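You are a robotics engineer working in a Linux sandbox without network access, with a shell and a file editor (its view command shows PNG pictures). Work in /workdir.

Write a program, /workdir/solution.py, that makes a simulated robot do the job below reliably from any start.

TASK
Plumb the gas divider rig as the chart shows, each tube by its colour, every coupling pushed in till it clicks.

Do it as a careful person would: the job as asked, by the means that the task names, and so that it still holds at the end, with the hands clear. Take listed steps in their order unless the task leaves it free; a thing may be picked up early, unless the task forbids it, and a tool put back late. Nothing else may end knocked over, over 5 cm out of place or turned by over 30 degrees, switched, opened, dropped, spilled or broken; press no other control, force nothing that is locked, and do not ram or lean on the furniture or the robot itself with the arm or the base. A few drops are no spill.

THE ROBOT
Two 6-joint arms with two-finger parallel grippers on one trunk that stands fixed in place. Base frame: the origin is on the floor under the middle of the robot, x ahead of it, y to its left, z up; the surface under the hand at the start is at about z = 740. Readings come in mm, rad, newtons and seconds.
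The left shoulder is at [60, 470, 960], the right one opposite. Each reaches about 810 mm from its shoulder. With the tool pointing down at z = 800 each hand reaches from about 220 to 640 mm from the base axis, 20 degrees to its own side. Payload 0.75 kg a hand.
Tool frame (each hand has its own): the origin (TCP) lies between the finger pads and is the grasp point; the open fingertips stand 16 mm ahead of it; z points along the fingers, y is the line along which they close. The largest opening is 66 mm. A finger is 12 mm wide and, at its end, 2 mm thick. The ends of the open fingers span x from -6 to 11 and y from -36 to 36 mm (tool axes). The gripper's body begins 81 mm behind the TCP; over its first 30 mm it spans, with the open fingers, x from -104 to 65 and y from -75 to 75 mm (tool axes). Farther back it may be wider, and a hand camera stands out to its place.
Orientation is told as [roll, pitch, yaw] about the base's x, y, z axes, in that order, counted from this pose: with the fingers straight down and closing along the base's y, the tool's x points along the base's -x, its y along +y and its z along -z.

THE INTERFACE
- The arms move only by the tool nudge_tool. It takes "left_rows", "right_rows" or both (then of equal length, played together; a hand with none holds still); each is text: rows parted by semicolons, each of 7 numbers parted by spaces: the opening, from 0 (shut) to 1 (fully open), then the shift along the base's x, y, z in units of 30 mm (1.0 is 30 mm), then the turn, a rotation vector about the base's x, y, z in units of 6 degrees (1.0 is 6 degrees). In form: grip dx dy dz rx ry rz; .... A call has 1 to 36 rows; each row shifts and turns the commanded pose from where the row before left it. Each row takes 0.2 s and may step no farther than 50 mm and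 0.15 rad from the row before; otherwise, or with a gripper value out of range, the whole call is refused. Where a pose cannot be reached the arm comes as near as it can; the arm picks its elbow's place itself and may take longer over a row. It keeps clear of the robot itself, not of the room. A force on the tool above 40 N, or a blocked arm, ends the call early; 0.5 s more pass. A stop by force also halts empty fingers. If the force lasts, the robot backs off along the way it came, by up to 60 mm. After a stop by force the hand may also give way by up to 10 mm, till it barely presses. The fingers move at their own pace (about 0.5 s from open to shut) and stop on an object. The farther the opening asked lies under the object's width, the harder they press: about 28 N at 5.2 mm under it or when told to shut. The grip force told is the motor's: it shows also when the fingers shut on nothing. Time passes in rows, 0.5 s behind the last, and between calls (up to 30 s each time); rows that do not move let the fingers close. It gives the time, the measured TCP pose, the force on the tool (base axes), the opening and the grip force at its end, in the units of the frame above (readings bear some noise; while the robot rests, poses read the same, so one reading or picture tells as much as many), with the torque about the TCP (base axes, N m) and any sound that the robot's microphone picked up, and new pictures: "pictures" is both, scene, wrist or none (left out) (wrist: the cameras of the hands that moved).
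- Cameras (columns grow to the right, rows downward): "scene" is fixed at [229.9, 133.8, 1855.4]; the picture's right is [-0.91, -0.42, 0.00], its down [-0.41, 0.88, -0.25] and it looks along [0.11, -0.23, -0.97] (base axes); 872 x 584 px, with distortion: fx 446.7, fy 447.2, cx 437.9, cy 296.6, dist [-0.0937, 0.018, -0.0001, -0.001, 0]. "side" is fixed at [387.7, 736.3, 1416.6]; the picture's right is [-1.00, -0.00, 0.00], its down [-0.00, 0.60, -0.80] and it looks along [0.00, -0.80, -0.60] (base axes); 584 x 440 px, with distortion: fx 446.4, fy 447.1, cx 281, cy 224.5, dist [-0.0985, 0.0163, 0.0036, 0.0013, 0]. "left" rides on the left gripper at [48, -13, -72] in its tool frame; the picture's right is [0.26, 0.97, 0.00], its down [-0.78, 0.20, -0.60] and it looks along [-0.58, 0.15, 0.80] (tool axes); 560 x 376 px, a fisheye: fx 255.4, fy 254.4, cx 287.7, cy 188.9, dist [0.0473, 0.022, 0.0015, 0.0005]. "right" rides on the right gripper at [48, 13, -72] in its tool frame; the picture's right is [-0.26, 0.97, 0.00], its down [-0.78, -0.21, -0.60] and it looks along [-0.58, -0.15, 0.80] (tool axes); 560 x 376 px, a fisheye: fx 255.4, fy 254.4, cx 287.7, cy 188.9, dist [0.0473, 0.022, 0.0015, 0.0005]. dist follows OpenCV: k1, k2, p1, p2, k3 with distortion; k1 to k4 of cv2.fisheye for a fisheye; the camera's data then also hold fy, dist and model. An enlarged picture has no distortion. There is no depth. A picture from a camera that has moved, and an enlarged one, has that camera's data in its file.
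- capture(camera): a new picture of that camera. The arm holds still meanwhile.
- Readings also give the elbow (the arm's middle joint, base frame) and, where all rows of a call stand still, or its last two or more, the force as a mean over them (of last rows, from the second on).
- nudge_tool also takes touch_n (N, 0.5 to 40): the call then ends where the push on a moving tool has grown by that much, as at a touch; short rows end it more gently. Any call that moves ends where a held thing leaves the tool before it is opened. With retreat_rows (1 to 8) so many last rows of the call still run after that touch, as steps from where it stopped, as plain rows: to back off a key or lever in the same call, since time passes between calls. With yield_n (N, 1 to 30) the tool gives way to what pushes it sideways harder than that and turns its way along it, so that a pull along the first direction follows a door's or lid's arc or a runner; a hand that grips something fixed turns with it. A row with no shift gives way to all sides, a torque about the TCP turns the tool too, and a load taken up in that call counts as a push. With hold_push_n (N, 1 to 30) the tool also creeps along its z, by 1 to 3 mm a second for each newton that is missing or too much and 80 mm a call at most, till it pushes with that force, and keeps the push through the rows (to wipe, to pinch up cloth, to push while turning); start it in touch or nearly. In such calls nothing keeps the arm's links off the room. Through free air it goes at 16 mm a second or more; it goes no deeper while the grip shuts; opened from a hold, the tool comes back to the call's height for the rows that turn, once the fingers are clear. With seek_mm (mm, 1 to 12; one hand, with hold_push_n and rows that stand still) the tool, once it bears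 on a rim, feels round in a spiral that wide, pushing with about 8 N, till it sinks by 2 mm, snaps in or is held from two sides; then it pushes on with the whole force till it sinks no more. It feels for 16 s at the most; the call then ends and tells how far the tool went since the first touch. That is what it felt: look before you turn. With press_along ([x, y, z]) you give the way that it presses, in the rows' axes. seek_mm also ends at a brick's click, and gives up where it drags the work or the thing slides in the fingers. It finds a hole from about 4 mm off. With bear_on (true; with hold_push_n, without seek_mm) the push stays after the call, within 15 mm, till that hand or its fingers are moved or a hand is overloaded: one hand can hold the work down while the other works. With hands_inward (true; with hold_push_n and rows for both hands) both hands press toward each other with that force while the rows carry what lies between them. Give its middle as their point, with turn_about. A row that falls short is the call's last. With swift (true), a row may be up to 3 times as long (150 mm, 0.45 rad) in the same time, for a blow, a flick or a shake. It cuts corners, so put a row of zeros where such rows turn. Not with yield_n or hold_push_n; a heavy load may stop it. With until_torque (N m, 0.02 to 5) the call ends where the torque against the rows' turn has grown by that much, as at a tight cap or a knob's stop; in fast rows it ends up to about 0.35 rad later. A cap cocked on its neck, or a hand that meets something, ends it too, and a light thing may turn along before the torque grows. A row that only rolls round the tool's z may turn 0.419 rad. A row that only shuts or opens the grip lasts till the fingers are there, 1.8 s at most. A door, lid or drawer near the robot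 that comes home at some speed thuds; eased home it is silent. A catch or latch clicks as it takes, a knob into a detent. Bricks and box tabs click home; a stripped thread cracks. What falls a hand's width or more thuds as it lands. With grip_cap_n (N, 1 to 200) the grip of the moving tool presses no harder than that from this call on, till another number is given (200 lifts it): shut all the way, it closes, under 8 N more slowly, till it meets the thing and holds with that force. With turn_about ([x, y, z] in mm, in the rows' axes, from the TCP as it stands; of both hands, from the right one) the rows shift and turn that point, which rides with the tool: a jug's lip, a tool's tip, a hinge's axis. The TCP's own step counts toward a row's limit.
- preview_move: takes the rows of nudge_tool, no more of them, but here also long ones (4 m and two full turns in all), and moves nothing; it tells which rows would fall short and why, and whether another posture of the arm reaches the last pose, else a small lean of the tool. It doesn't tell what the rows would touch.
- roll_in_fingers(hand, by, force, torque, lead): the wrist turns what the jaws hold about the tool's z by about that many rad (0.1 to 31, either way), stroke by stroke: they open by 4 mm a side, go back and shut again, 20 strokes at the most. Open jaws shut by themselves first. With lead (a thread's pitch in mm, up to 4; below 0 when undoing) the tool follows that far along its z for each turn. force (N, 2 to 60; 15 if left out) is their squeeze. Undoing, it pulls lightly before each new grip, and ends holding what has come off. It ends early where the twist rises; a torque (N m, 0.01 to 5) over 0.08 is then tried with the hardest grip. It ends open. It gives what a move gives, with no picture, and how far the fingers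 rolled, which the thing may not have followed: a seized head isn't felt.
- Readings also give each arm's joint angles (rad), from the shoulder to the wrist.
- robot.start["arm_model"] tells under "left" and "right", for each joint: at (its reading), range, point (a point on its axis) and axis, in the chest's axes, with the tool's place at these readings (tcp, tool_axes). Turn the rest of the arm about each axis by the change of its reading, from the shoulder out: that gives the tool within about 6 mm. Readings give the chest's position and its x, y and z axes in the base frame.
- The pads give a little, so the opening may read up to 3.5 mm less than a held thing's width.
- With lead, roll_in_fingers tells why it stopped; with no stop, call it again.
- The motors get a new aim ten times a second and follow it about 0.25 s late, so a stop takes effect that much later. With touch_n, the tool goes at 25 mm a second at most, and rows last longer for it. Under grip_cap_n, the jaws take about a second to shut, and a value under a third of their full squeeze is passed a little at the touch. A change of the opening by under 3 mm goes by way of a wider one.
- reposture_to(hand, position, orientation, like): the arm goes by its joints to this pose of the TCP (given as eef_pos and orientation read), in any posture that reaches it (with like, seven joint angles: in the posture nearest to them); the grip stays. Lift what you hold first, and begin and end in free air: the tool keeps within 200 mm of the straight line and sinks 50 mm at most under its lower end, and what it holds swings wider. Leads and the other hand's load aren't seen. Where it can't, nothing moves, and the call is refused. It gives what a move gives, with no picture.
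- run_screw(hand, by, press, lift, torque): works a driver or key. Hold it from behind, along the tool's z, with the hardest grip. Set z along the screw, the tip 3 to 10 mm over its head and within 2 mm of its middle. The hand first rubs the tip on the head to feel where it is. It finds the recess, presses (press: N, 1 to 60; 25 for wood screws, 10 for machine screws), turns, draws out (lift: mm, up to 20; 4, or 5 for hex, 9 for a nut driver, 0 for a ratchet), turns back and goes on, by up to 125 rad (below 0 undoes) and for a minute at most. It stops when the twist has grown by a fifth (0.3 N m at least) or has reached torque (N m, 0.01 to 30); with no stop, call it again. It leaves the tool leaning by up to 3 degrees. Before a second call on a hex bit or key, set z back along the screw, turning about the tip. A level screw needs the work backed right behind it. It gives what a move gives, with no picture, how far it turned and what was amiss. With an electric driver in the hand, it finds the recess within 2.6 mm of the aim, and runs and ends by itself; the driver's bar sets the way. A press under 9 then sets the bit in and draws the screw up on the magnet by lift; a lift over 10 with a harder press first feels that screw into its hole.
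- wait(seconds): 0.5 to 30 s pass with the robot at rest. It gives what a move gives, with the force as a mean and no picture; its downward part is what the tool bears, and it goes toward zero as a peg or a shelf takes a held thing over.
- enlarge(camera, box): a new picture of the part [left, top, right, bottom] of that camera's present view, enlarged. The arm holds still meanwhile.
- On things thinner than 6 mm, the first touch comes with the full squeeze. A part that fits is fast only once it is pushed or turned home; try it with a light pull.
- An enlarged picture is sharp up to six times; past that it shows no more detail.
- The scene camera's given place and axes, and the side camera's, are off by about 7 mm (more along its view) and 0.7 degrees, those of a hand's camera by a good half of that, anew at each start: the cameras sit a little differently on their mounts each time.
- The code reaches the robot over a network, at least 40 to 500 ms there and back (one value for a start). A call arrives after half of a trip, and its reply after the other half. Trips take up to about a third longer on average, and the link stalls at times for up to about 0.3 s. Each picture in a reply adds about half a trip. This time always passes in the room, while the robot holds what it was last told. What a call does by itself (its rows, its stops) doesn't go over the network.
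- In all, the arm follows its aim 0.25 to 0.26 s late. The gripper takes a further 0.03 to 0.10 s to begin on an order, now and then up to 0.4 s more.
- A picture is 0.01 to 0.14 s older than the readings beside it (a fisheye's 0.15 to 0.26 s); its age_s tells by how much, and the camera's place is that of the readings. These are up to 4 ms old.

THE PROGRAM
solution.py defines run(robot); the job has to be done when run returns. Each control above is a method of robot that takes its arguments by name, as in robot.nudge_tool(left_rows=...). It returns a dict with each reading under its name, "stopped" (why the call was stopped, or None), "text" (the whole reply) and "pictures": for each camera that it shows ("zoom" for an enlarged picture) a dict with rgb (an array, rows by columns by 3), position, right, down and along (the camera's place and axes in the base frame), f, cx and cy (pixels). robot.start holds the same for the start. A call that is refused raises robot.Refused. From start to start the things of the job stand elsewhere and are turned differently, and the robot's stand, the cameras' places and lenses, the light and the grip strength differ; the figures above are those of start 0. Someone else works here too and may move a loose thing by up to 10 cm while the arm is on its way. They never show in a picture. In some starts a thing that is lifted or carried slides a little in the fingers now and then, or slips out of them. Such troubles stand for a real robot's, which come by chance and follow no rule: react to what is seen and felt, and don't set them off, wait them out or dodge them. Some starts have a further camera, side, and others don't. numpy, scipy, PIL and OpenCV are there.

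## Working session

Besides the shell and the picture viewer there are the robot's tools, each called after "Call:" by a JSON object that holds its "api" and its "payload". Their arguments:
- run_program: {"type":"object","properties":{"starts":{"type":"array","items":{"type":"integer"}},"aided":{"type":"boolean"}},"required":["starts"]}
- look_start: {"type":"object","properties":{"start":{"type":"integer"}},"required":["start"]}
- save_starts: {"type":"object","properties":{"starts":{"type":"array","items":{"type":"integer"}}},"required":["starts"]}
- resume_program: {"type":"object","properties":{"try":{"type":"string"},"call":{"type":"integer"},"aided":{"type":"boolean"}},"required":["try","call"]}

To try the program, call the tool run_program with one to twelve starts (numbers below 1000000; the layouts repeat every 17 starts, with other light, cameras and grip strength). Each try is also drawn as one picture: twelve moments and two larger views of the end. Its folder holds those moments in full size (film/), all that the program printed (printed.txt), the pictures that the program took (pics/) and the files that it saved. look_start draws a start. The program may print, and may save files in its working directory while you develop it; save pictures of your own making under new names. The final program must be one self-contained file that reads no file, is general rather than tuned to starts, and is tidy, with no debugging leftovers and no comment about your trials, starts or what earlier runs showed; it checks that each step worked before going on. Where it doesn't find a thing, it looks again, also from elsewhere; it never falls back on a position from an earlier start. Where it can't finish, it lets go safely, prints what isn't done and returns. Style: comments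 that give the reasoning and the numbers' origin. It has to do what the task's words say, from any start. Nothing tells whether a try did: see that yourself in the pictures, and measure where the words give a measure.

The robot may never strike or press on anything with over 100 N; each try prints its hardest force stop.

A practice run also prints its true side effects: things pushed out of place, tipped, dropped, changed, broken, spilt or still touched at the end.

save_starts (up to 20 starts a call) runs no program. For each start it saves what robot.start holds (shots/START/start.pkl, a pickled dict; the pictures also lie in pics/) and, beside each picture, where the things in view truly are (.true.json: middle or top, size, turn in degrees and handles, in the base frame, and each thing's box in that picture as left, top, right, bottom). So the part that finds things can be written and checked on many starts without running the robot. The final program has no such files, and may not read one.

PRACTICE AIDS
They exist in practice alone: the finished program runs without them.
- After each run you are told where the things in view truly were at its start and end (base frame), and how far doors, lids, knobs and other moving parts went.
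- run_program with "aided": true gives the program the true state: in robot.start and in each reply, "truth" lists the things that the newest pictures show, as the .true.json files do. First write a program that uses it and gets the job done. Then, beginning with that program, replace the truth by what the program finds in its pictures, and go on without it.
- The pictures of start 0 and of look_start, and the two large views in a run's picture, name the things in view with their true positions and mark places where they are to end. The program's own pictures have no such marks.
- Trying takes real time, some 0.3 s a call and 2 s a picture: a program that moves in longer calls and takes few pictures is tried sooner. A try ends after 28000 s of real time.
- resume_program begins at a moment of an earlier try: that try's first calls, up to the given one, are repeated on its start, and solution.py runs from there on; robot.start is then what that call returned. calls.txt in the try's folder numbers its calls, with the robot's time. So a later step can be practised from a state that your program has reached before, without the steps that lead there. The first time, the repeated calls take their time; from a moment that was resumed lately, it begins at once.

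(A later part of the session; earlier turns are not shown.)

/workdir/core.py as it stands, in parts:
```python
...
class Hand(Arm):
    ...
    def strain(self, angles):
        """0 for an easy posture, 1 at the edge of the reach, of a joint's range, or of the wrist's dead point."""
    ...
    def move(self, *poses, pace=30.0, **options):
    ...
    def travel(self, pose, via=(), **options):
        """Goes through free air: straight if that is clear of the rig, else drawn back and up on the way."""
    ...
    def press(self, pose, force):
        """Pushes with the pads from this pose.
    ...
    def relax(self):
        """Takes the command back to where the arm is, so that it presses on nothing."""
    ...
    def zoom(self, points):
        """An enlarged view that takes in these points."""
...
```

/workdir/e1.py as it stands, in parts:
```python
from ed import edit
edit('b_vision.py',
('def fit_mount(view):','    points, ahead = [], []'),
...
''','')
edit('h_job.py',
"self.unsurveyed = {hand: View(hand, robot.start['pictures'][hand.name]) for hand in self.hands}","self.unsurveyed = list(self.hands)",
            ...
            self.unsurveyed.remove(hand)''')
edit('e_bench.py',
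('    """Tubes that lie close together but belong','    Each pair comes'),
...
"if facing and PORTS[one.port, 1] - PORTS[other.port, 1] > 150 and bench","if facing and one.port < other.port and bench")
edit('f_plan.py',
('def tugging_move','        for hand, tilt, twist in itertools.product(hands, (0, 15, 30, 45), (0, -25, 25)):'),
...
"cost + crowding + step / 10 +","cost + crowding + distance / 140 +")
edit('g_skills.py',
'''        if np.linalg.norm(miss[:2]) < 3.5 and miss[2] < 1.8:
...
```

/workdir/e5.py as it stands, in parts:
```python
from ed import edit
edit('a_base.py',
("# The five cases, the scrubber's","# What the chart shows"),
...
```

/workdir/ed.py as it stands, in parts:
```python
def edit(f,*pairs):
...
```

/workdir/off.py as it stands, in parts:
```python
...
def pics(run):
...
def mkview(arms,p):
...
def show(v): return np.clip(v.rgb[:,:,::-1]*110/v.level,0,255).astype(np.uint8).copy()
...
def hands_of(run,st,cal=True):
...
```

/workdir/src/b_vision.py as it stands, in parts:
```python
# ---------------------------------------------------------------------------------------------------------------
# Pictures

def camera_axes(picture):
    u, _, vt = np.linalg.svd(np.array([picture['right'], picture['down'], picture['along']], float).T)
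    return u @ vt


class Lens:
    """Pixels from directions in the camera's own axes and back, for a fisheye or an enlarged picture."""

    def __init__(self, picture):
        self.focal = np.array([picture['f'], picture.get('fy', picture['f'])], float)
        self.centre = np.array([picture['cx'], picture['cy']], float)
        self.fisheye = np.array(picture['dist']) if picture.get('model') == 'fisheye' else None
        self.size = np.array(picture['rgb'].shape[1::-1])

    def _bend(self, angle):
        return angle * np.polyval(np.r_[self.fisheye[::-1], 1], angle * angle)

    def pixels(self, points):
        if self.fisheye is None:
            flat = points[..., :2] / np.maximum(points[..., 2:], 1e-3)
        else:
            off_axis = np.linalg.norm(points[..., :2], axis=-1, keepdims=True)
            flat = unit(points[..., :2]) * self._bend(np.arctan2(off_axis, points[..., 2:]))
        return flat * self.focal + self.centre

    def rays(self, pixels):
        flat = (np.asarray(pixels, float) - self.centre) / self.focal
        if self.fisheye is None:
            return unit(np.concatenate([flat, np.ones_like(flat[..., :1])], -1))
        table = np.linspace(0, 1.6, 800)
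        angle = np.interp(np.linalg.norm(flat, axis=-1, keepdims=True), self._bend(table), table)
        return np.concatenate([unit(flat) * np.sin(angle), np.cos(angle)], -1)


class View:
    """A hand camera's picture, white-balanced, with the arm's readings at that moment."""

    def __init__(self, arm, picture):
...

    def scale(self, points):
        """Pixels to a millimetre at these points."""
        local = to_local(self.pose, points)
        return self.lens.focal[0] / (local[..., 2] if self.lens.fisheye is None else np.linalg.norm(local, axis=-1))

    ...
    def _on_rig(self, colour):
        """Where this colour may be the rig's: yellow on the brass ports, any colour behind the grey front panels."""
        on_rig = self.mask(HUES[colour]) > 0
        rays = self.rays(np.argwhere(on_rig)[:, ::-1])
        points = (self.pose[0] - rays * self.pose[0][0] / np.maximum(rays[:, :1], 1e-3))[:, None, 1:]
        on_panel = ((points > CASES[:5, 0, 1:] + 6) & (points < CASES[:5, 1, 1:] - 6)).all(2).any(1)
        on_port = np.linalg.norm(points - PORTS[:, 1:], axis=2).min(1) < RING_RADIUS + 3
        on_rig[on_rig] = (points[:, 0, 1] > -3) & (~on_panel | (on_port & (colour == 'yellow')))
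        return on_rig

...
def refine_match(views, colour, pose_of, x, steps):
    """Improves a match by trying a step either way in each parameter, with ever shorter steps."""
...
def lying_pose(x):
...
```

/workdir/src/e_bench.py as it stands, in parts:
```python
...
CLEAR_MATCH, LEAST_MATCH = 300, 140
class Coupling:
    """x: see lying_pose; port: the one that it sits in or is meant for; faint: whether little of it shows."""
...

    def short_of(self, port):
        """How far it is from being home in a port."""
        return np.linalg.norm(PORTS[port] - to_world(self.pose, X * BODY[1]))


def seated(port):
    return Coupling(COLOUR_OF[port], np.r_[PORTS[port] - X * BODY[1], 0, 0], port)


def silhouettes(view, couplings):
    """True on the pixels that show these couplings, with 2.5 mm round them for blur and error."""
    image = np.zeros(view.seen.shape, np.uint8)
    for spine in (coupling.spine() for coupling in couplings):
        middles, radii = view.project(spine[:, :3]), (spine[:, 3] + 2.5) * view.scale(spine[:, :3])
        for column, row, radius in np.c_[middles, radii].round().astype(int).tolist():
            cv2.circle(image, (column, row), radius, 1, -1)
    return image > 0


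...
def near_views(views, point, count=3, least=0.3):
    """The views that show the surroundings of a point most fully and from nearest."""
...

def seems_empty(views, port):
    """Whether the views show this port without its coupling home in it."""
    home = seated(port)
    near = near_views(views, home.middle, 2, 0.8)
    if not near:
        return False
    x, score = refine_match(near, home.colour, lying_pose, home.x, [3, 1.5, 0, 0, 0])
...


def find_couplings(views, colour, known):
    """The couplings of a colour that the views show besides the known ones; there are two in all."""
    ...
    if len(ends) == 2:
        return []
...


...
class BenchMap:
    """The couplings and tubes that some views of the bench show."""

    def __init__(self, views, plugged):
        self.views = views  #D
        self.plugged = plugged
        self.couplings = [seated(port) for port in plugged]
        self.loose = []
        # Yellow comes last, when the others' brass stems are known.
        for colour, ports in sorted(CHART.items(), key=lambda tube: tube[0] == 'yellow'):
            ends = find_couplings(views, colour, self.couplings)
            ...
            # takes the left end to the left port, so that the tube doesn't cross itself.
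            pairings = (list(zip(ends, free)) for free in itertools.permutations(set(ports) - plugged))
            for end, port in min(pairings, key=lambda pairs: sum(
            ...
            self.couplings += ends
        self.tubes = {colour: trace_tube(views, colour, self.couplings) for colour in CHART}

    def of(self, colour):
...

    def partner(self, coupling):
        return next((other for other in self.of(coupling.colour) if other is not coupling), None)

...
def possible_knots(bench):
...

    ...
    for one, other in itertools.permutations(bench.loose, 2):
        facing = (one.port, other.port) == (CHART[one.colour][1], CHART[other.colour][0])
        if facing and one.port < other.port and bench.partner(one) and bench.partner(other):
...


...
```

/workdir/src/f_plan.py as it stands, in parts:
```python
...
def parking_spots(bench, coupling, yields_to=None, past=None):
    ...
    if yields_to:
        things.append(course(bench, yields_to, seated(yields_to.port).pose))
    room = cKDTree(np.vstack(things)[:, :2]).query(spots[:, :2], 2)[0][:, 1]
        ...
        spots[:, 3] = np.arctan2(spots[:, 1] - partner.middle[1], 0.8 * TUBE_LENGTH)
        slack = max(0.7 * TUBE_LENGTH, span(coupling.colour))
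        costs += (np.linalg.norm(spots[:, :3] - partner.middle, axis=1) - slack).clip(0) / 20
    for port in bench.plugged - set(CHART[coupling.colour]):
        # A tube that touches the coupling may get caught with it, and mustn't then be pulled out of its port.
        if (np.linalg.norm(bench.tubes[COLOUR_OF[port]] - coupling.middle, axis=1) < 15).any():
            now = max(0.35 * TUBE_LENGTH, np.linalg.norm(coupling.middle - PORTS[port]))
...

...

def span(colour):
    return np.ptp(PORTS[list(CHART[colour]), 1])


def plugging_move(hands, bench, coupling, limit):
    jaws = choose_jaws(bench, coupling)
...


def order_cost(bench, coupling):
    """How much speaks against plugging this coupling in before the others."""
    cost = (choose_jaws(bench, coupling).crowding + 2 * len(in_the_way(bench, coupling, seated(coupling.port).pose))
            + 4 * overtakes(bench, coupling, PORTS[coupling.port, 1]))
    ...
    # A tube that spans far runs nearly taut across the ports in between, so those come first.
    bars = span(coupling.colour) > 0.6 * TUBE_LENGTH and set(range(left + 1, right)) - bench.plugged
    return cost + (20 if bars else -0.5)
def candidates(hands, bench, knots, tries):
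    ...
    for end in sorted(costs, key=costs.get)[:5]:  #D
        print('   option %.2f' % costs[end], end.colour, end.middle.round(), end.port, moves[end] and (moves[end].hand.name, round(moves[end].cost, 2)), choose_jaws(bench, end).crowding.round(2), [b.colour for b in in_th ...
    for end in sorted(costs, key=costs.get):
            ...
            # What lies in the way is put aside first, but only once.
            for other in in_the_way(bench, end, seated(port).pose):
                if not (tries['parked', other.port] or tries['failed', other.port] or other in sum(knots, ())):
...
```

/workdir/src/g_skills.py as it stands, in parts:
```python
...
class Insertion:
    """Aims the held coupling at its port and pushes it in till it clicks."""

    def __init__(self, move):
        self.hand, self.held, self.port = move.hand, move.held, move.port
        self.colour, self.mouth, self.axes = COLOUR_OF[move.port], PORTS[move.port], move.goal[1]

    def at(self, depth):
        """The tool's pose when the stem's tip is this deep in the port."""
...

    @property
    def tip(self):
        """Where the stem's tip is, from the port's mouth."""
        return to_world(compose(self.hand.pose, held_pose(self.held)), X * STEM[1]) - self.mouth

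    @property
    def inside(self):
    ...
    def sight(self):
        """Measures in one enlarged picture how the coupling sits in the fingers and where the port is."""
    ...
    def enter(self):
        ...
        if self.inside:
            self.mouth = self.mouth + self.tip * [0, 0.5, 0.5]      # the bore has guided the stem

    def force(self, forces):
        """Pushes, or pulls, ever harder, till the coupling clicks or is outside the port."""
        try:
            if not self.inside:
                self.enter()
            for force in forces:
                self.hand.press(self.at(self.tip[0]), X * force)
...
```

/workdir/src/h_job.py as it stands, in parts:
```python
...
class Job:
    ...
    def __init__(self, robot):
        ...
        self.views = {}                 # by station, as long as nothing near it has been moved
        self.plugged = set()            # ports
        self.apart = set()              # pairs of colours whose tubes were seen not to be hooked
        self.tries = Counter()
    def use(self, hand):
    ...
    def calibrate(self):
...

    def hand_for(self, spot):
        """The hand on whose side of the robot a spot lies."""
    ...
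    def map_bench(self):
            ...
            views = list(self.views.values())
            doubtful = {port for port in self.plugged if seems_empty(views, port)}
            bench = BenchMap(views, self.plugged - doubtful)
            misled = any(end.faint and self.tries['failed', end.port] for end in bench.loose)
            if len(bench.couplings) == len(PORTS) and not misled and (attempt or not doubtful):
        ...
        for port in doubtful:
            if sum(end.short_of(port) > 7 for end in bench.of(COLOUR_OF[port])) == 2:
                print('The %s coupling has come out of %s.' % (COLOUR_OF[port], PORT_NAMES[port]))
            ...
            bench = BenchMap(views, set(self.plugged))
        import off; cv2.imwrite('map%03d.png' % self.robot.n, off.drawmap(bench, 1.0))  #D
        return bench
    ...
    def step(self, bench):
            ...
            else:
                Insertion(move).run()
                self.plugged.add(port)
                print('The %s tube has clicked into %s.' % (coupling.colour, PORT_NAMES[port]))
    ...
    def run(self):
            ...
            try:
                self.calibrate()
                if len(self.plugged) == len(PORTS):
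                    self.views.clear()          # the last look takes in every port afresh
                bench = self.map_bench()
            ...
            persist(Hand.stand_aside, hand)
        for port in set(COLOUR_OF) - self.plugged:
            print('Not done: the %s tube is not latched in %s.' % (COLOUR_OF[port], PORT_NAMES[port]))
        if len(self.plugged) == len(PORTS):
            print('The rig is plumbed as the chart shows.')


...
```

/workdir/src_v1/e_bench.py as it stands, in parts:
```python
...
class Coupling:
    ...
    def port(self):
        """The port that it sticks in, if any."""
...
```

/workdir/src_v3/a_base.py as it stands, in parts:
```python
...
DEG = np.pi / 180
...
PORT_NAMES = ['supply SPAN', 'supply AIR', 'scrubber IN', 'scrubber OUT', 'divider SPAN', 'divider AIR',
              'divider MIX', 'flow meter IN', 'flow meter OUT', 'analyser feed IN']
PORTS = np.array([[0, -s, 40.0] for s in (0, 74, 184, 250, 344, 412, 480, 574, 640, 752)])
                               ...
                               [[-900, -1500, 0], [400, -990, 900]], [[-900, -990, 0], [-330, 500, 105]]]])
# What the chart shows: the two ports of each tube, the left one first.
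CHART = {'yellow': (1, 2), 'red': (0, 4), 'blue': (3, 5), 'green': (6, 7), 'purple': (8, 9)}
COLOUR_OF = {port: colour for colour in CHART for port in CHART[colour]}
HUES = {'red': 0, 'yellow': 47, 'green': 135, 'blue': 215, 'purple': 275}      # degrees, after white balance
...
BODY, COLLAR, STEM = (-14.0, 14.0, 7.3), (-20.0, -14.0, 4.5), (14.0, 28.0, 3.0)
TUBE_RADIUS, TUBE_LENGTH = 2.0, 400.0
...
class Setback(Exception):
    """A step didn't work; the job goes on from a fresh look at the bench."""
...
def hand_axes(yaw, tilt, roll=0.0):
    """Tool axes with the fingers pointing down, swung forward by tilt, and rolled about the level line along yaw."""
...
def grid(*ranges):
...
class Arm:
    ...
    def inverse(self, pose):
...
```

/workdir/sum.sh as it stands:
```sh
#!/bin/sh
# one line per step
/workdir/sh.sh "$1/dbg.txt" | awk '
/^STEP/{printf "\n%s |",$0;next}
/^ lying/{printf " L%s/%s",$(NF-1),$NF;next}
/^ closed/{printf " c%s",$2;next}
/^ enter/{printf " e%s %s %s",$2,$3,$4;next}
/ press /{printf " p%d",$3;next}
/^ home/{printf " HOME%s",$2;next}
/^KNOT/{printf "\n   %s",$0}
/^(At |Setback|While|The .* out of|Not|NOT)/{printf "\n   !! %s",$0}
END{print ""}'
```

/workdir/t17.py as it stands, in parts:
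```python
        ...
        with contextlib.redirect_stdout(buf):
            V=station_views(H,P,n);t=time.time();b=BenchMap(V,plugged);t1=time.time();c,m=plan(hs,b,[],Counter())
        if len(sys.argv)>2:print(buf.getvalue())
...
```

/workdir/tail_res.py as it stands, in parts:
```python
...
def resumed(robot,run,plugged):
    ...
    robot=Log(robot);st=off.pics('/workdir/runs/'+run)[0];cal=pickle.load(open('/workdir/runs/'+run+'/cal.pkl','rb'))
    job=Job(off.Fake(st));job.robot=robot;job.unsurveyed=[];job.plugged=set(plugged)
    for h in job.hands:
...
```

```bash
cd /workdir && cat > e2.py <<'E'
from ed import edit
edit('a_base.py',
('# What the chart shows: the two ports','HUES ='),
'''CHART_X = 280.0             # about how far behind the panels the chart's diagram is
''')
edit('b_vision.py',
'''    def scale(self, points):''','''    def at_depth(self, pixels, x):
        rays = self.rays(pixels)
        return self.pose[0] + rays * (x - self.pose[0][0]) / np.maximum(rays[..., :1], 1e-3)

    def scale(self, points):''',
'''        rays = self.rays(np.argwhere(on_rig)[:, ::-1])
        points = (self.pose[0] - rays * self.pose[0][0] / np.maximum(rays[:, :1], 1e-3))[:, None, 1:]
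''','''        points = self.at_depth(np.argwhere(on_rig)[:, ::-1], 0)[:, None, 1:]
''',
'''# ---------------------------------------------------------------------------------------------------------------
# Ports
''','''# ---------------------------------------------------------------------------------------------------------------
# The chart

def drawn_lines(view, colour):
    """The pieces of line in this colour that show behind the rig, each as its points' y and z."""
    mask = view.mask(HUES[colour], 0.7) * view.seen
    count, patches = cv2.connectedComponents(mask)
    depth = cv2.distanceTransform(mask, cv2.DIST_L2, 5)
    for patch in (patches == k for k in range(1, count)):
        points = view.at_depth(np.argwhere(patch)[:, ::-1], CHART_X)
        # The lines are 5 mm wide and 25 mm or more long; the legend's squares are 20 mm wide.
        thin = 2 * depth[patch].max() < 14 * view.scale(points[0])
        if thin and np.ptp(points, axis=0).max() > 20 and points[:, 2].min() > 0:
            yield points[:, 1:]


def read_chart(view):
    """Each colour's left and right port, or None if this view doesn't show the whole diagram.

    The diagram has the ports in a row, in the rig's order, and draws each tube as a U that hangs from two of them.
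    """
    lines = [(colour, line) for colour in HUES for line in drawn_lines(view, colour)]
    if not lines:
        return None
    row = np.median([line[:, 1].max() for _, line in lines])
    ends = []
    for colour in HUES:
        own = [line for name, line in lines if name == colour and abs(line[:, 1].max() - row) < 30]
        if not own:
            return None
        points = np.vstack(own)
        middle = (points[:, 0].min() + points[:, 0].max()) / 2
        ends += [leg[leg[:, 1].argmax()] for leg in (points[points[:, 0] >= middle], points[points[:, 0] <= middle])]
    # If a part is hidden or something else was taken for a line, the ten ends don't stand apart in one straight row.
    y, z = np.transpose(ends)
    if np.diff(np.sort(y)).min() < 12 or abs(np.polyval(np.polyfit(y, z, 1), y) - z).max() > 6:
        return None
    return dict(zip(HUES, np.argsort(np.argsort(-y)).reshape(-1, 2).tolist()))


# ---------------------------------------------------------------------------------------------------------------
# Ports
''')
edit('e_bench.py',
('def seated(port):','def silhouettes'),
'''def seat(port):
    """The parameters (see lying_pose) of a coupling that is home in this port."""
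    return np.r_[PORTS[port] - X * BODY[1], 0, 0]


''',
('def seems_empty','def find_couplings'),
'''def seems_empty(views, port, colour):
    """Whether the views show this port without a coupling of this colour home in it."""
    home = seat(port)
    near = near_views(views, home[:3], 2, 0.8)
    if not near:
        return False
    x, score = refine_match(near, colour, lying_pose, home, [3, 1.5, 0, 0, 0])
    print('      seat', colour, port, (x - home)[:2].round(1), round(score), len(near))  #D
    return score < CLEAR_MATCH or home[0] - x[0] > 5


''',
'''    """The couplings and tubes that some views of the bench show."""

    def __init__(self, views, plugged):''','''    """The couplings and tubes that some views of the bench show.  plugged gives the colour in each port in use."""

    def __init__(self, views, chart, plugged):''',
'''        self.plugged = plugged
        self.couplings = [seated(port) for port in plugged]''','''        self.chart, self.plugged = chart, plugged
        self.couplings = [Coupling(colour, seat(port), port) for port, colour in plugged.items()]''',
"sorted(CHART.items(),","sorted(chart.items(),",
"permutations(set(ports) - plugged)","permutations(set(ports) - set(plugged))",
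"for colour in CHART}","for colour in chart}",
'''    def partner(self, coupling):''','''    def span(self, colour):
        return np.ptp(PORTS[self.chart[colour], 1])

    def partner(self, coupling):''',
"(CHART[one.colour][1], CHART[other.colour][0])","(bench.chart[one.colour][1], bench.chart[other.colour][0])",
'''    def short_of(self, port):''','''    @property
    def home(self):
        """Its pose in its port."""
        return lying_pose(seat(self.port))

    def short_of(self, port):''')
edit('f_plan.py',
"seated(yields_to.port).pose","yields_to.home",
"max(0.7 * TUBE_LENGTH, span(coupling.colour))","max(0.7 * TUBE_LENGTH, bench.span(coupling.colour))",
"for port in bench.plugged - set(CHART[coupling.colour]):","for port, colour in bench.plugged.items():",
"if (np.linalg.norm(bench.tubes[COLOUR_OF[port]] - coupling.middle, axis=1) < 15).any():","if colour != coupling.colour and (np.linalg.norm(bench.tubes[colour] - coupling.middle, axis=1) < 15).any():",
('def span(colour):','def plugging_move'),'',
"seated(coupling.port).pose","coupling.home",
"CHART[coupling.colour]\n","bench.chart[coupling.colour]\n",
"bars = span(coupling.colour) > 0.6 * TUBE_LENGTH and set(range(left + 1, right)) - bench.plugged","bars = bench.span(coupling.colour) > 0.6 * TUBE_LENGTH and set(range(left + 1, right)) - set(bench.plugged)",
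"seated(end.port).pose","end.home",
"seated(port).pose","end.home")
edit('g_skills.py',
"    def __init__(self, move):","    def __init__(self, move, colour):",
"COLOUR_OF[move.port], PORTS","colour, PORTS",
'''            self.mouth = self.mouth + self.tip * [0, 0.5, 0.5]      # the bore has guided the stem
''','''            self.mouth = self.mouth + self.tip * [0, 0.5, 0.5]      # the bore has guided the stem
            return
        # It has caught on the rim.  A light push mostly slides it in, but it may have turned in the fingers.
        self.hand.press(self.at(self.tip[0]), X * 10)
        if self.inside:
            self.hand.relax()
            self.sight()
''')
edit('h_job.py',
"        self.plugged = set()            # ports\n","        self.chart = None               # see read_chart\n        self.plugged = {}               # the colour that has clicked into each port\n",
('            doubtful = {port for port','            misled ='),
'''            sure = {port: colour for port, colour in self.plugged.items() if not seems_empty(views, port, colour)}
            doubtful = set(self.plugged) - set(sure)
            bench = BenchMap(views, self.chart, sure)
''',
('            if sum(end.short_of(port) > 7','        import off'),
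'''            if sum(end.short_of(port) > 7 for end in bench.of(self.plugged[port])) == 2:
                print('The %s coupling has come out of %s.' % (self.plugged[port], PORT_NAMES[port]))
                del self.plugged[port]
        if bench.plugged != self.plugged:
            bench = BenchMap(views, self.chart, dict(self.plugged))
''',
'''                Insertion(move).run()
                self.plugged.add(port)''','''                Insertion(move, coupling.colour).run()
                self.plugged[port] = coupling.colour''',
'''                self.calibrate()
''','''                self.calibrate()
                self.chart = self.chart or self.consult_chart()
''',
'''        for port in set(COLOUR_OF) - self.plugged:
            print('Not done: the %s tube is not latched in %s.' % (COLOUR_OF[port], PORT_NAMES[port]))
        if len(self.plugged) == len(PORTS):
            print('The rig is plumbed as the chart shows.')
''','''        empty = ', '.join(name for port, name in enumerate(PORT_NAMES) if port not in self.plugged)
        print('Not done: no coupling is latched in %s.' % empty if empty else 'The rig is plumbed as the chart shows.')
''',
'''    def hand_for(self, spot):''','''    def consult_chart(self):
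        """Reads the chart from above the middle of the rig, else from farther along it or with the hand tipped up."""
        for tilt, hand, aside in itertools.product((58, 66), self.hands[::-1], (0, -130, 130)):
            y = PORTS[:, 1].mean() + aside
            pose = np.array([-100, y + hand.side * 110, 400]), hand_axes(-hand.side * 25 * DEG, tilt * DEG)
            if hand.strain(hand.inverse(pose)) < 1:
                hand.grip = 1.0         # the diagram shows between the fingertips
                self.use(hand).travel(pose, rest=2)
                chart = read_chart(hand.zoom(grid([CHART_X], [y - 330, y + 330], [250])))
                print('CHART', self.robot.n, hand.name, tilt, aside, chart)  #D
                if chart:
                    for colour, (left, right) in chart.items():
                        print('The chart has %s from %s to %s.' % (colour, PORT_NAMES[left], PORT_NAMES[right]))
                    return chart
        raise Setback("the chart can't be read")

    def hand_for(self, spot):''')
E
python3 e2.py && ./build.sh && cat > t27.py <<'E'
from t17 import *
import time
for run in sorted(glob.glob('runs/023_start*')):
    st,lg,P=pics(run);H=hands_of(run,st)
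    for p in P:
        if p[3].endswith('zoom.png'):
            v=mkview(H,p);v.seen[:]=1;t=time.time();print(run,read_chart(v),round(time.time()-t,2),[(c[0],int(l[:,1].max())) for c in HUES for l in drawn_lines(v,c)])
E
python3 t27.py
```

```text
runs/023_start0 {'red': [0, 4], 'yellow': [1, 2], 'green': [6, 7], 'blue': [3, 5], 'purple': [8, 9]} 0.06 [('r', 299), ('r', 301), ('y', 301), ('g', 301), ('b', 302), ('p', 302)]
runs/023_start0 {'red': [0, 4], 'yellow': [1, 2], 'green': [6, 7], 'blue': [3, 5], 'purple': [8, 9]} 0.05 [('r', 300), ('r', 302), ('y', 301), ('g', 302), ('b', 302), ('p', 303)]
runs/023_start0 {'red': [0, 4], 'yellow': [1, 2], 'green': [6, 7], 'blue': [3, 5], 'purple': [8, 9]} 0.04 [('r', 298), ('r', 300), ('y', 299), ('g', 301), ('b', 300), ('p', 302)]
runs/023_start14 {'red': [0, 4], 'yellow': [1, 2], 'green': [6, 7], 'blue': [3, 5], 'purple': [8, 9]} 0.05 [('r', 298), ('r', 301), ('y', 301), ('g', 303), ('b', 302), ('p', 305)]
runs/023_start14 None 0.06 [('r', 297), ('r', 300), ('y', 299), ('g', 302), ('b', 301), ('p', 303)]
runs/023_start14 {'red': [0, 4], 'yellow': [1, 2], 'green': [6, 7], 'blue': [3, 5], 'purple': [8, 9]} 0.05 [('r', 301), ('r', 305), ('y', 304), ('g', 305), ('b', 306), ('p', 308)]
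runs/023_start5 {'red': [0, 4], 'yellow': [1, 2], 'green': [6, 7], 'blue': [3, 5], 'purple': [8, 9]} 0.05 [('r', 295), ('r', 294), ('y', 294), ('g', 292), ('b', 294), ('p', 293)]
runs/023_start5 {'red': [0, 4], 'yellow': [1, 2], 'green': [6, 7], 'blue': [3, 5], 'purple': [8, 9]} 0.06 [('r', 294), ('r', 294), ('y', 295), ('g', 293), ('b', 295), ('b', 580), ('p', 293)]
runs/023_start5 {'red': [0, 4], 'yellow': [1, 2], 'green': [6, 7], 'blue': [3, 5], 'purple': [8, 9]} 0.05 [('r', 294), ('r', 293), ('y', 294), ('g', 292), ('b', 293), ('p', 293)]
runs/023_start57 {'red': [0, 4], 'yellow': [1, 2], 'green': [6, 7], 'blue': [3, 5], 'purple': [8, 9]} 0.05 [('r', 273), ('r', 282), ('y', 279), ('g', 286), ('b', 284), ('p', 291)]
runs/023_start57 {'red': [0, 4], 'yellow': [1, 2], 'green': [6, 7], 'blue': [3, 5], 'purple': [8, 9]} 0.05 [('r', 278), ('r', 286), ('y', 282), ('g', 290), ('b', 287), ('p', 293)]
runs/023_start57 None 0.04 [('r', 240), ('r', 276), ('y', 272), ('g', 54), ('g', 281), ('b', 98), ('b', 278), ('p', 285)]
runs/023_start59 {'red': [0, 4], 'yellow': [1, 2], 'green': [6, 7], 'blue': [3, 5], 'purple': [8, 9]} 0.05 [('r', 302), ('r', 306), ('y', 304), ('g', 307), ('b', 306), ('p', 308)]
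runs/023_start59 None 0.05 [('r', 296), ('r', 300), ('y', 298), ('g', 303), ('b', 301)]
runs/023_start59 {'red': [0, 4], 'yellow': [1, 2], 'green': [6, 7], 'blue': [3, 5], 'purple': [8, 9]} 0.05 [('r', 313), ('r', 314), ('y', 314), ('g', 315), ('b', 315), ('p', 317)]
runs/023_start63 {'red': [0, 4], 'yellow': [1, 2], 'green': [6, 7], 'blue': [3, 5], 'purple': [8, 9]} 0.05 [('r', 299), ('r', 295), ('y', 300), ('g', 291), ('b', 295), ('p', 289)]
runs/023_start63 {'red': [0, 4], 'yellow': [1, 2], 'green': [6, 7], 'blue': [3, 5], 'purple': [8, 9]} 0.05 [('r', 301), ('r', 296), ('y', 298), ('g', 293), ('b', 297), ('p', 290)]
runs/023_start63 {'red': [0, 4], 'yellow': [1, 2], 'green': [6, 7], 'blue': [3, 5], 'purple': [8, 9]} 0.05 [('r', 269), ('r', 293), ('r', 292), ('y', 297), ('g', 287), ('b', 293), ('b', 291), ('p', 287)]
runs/023_start7 {'red': [0, 4], 'yellow': [1, 2], 'green': [6, 7], 'blue': [3, 5], 'purple': [8, 9]} 0.05 [('r', 290), ('r', 281), ('y', 288), ('g', 277), ('b', 284), ('b', 572), ('p', 274)]
runs/023_start7 None 0.05 [('r', 293), ('r', 285), ('y', 292), ('g', 281), ('b', 287)]
runs/023_start7 {'red': [0, 4], 'yellow': [1, 2], 'green': [6, 7], 'blue': [3, 5], 'purple': [8, 9]} 0.05 [('r', 285), ('r', 277), ('y', 283), ('g', 272), ('b', 278), ('p', 268)]
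```

```bash
cd /workdir && cat >> off.py <<'E'
CHART={'red': [0, 4], 'yellow': [1, 2], 'green': [6, 7], 'blue': [3, 5], 'purple': [8, 9]}
def pl(ports): return {p:c for c in CHART for p in CHART[c] if p in ports}
E
sed -i 's/BenchMap(V,plugged)/BenchMap(V,CHART,pl(plugged))/' t17.py; sed -i 's/job.plugged=set(plugged)/job.plugged=off.pl(plugged);job.chart=off.CHART/' tail_res.py; cp core.py solution.py; cat > bad.sh <<'E'
#!/bin/sh
# troubles of a batch
cd /workdir; for d in runs/$1_start*; do echo "$d steps $(grep -c ^STEP $d/dbg.txt) chart $(grep -c ^CHART $d/dbg.txt) survey $(grep ^survey $d/dbg.txt | awk '{printf "%s ",$3}') $(grep '^mount' $d/dbg.txt | sed 's/.*\] \([0-9.]*\) \[(.*/\1/' | tr '\n' ' ')";  ./sum.sh $d | grep -B1 '!!' | grep -v "^--" | cut -c1-170; done
E
chmod +x bad.sh
```

```text
(no output)
```

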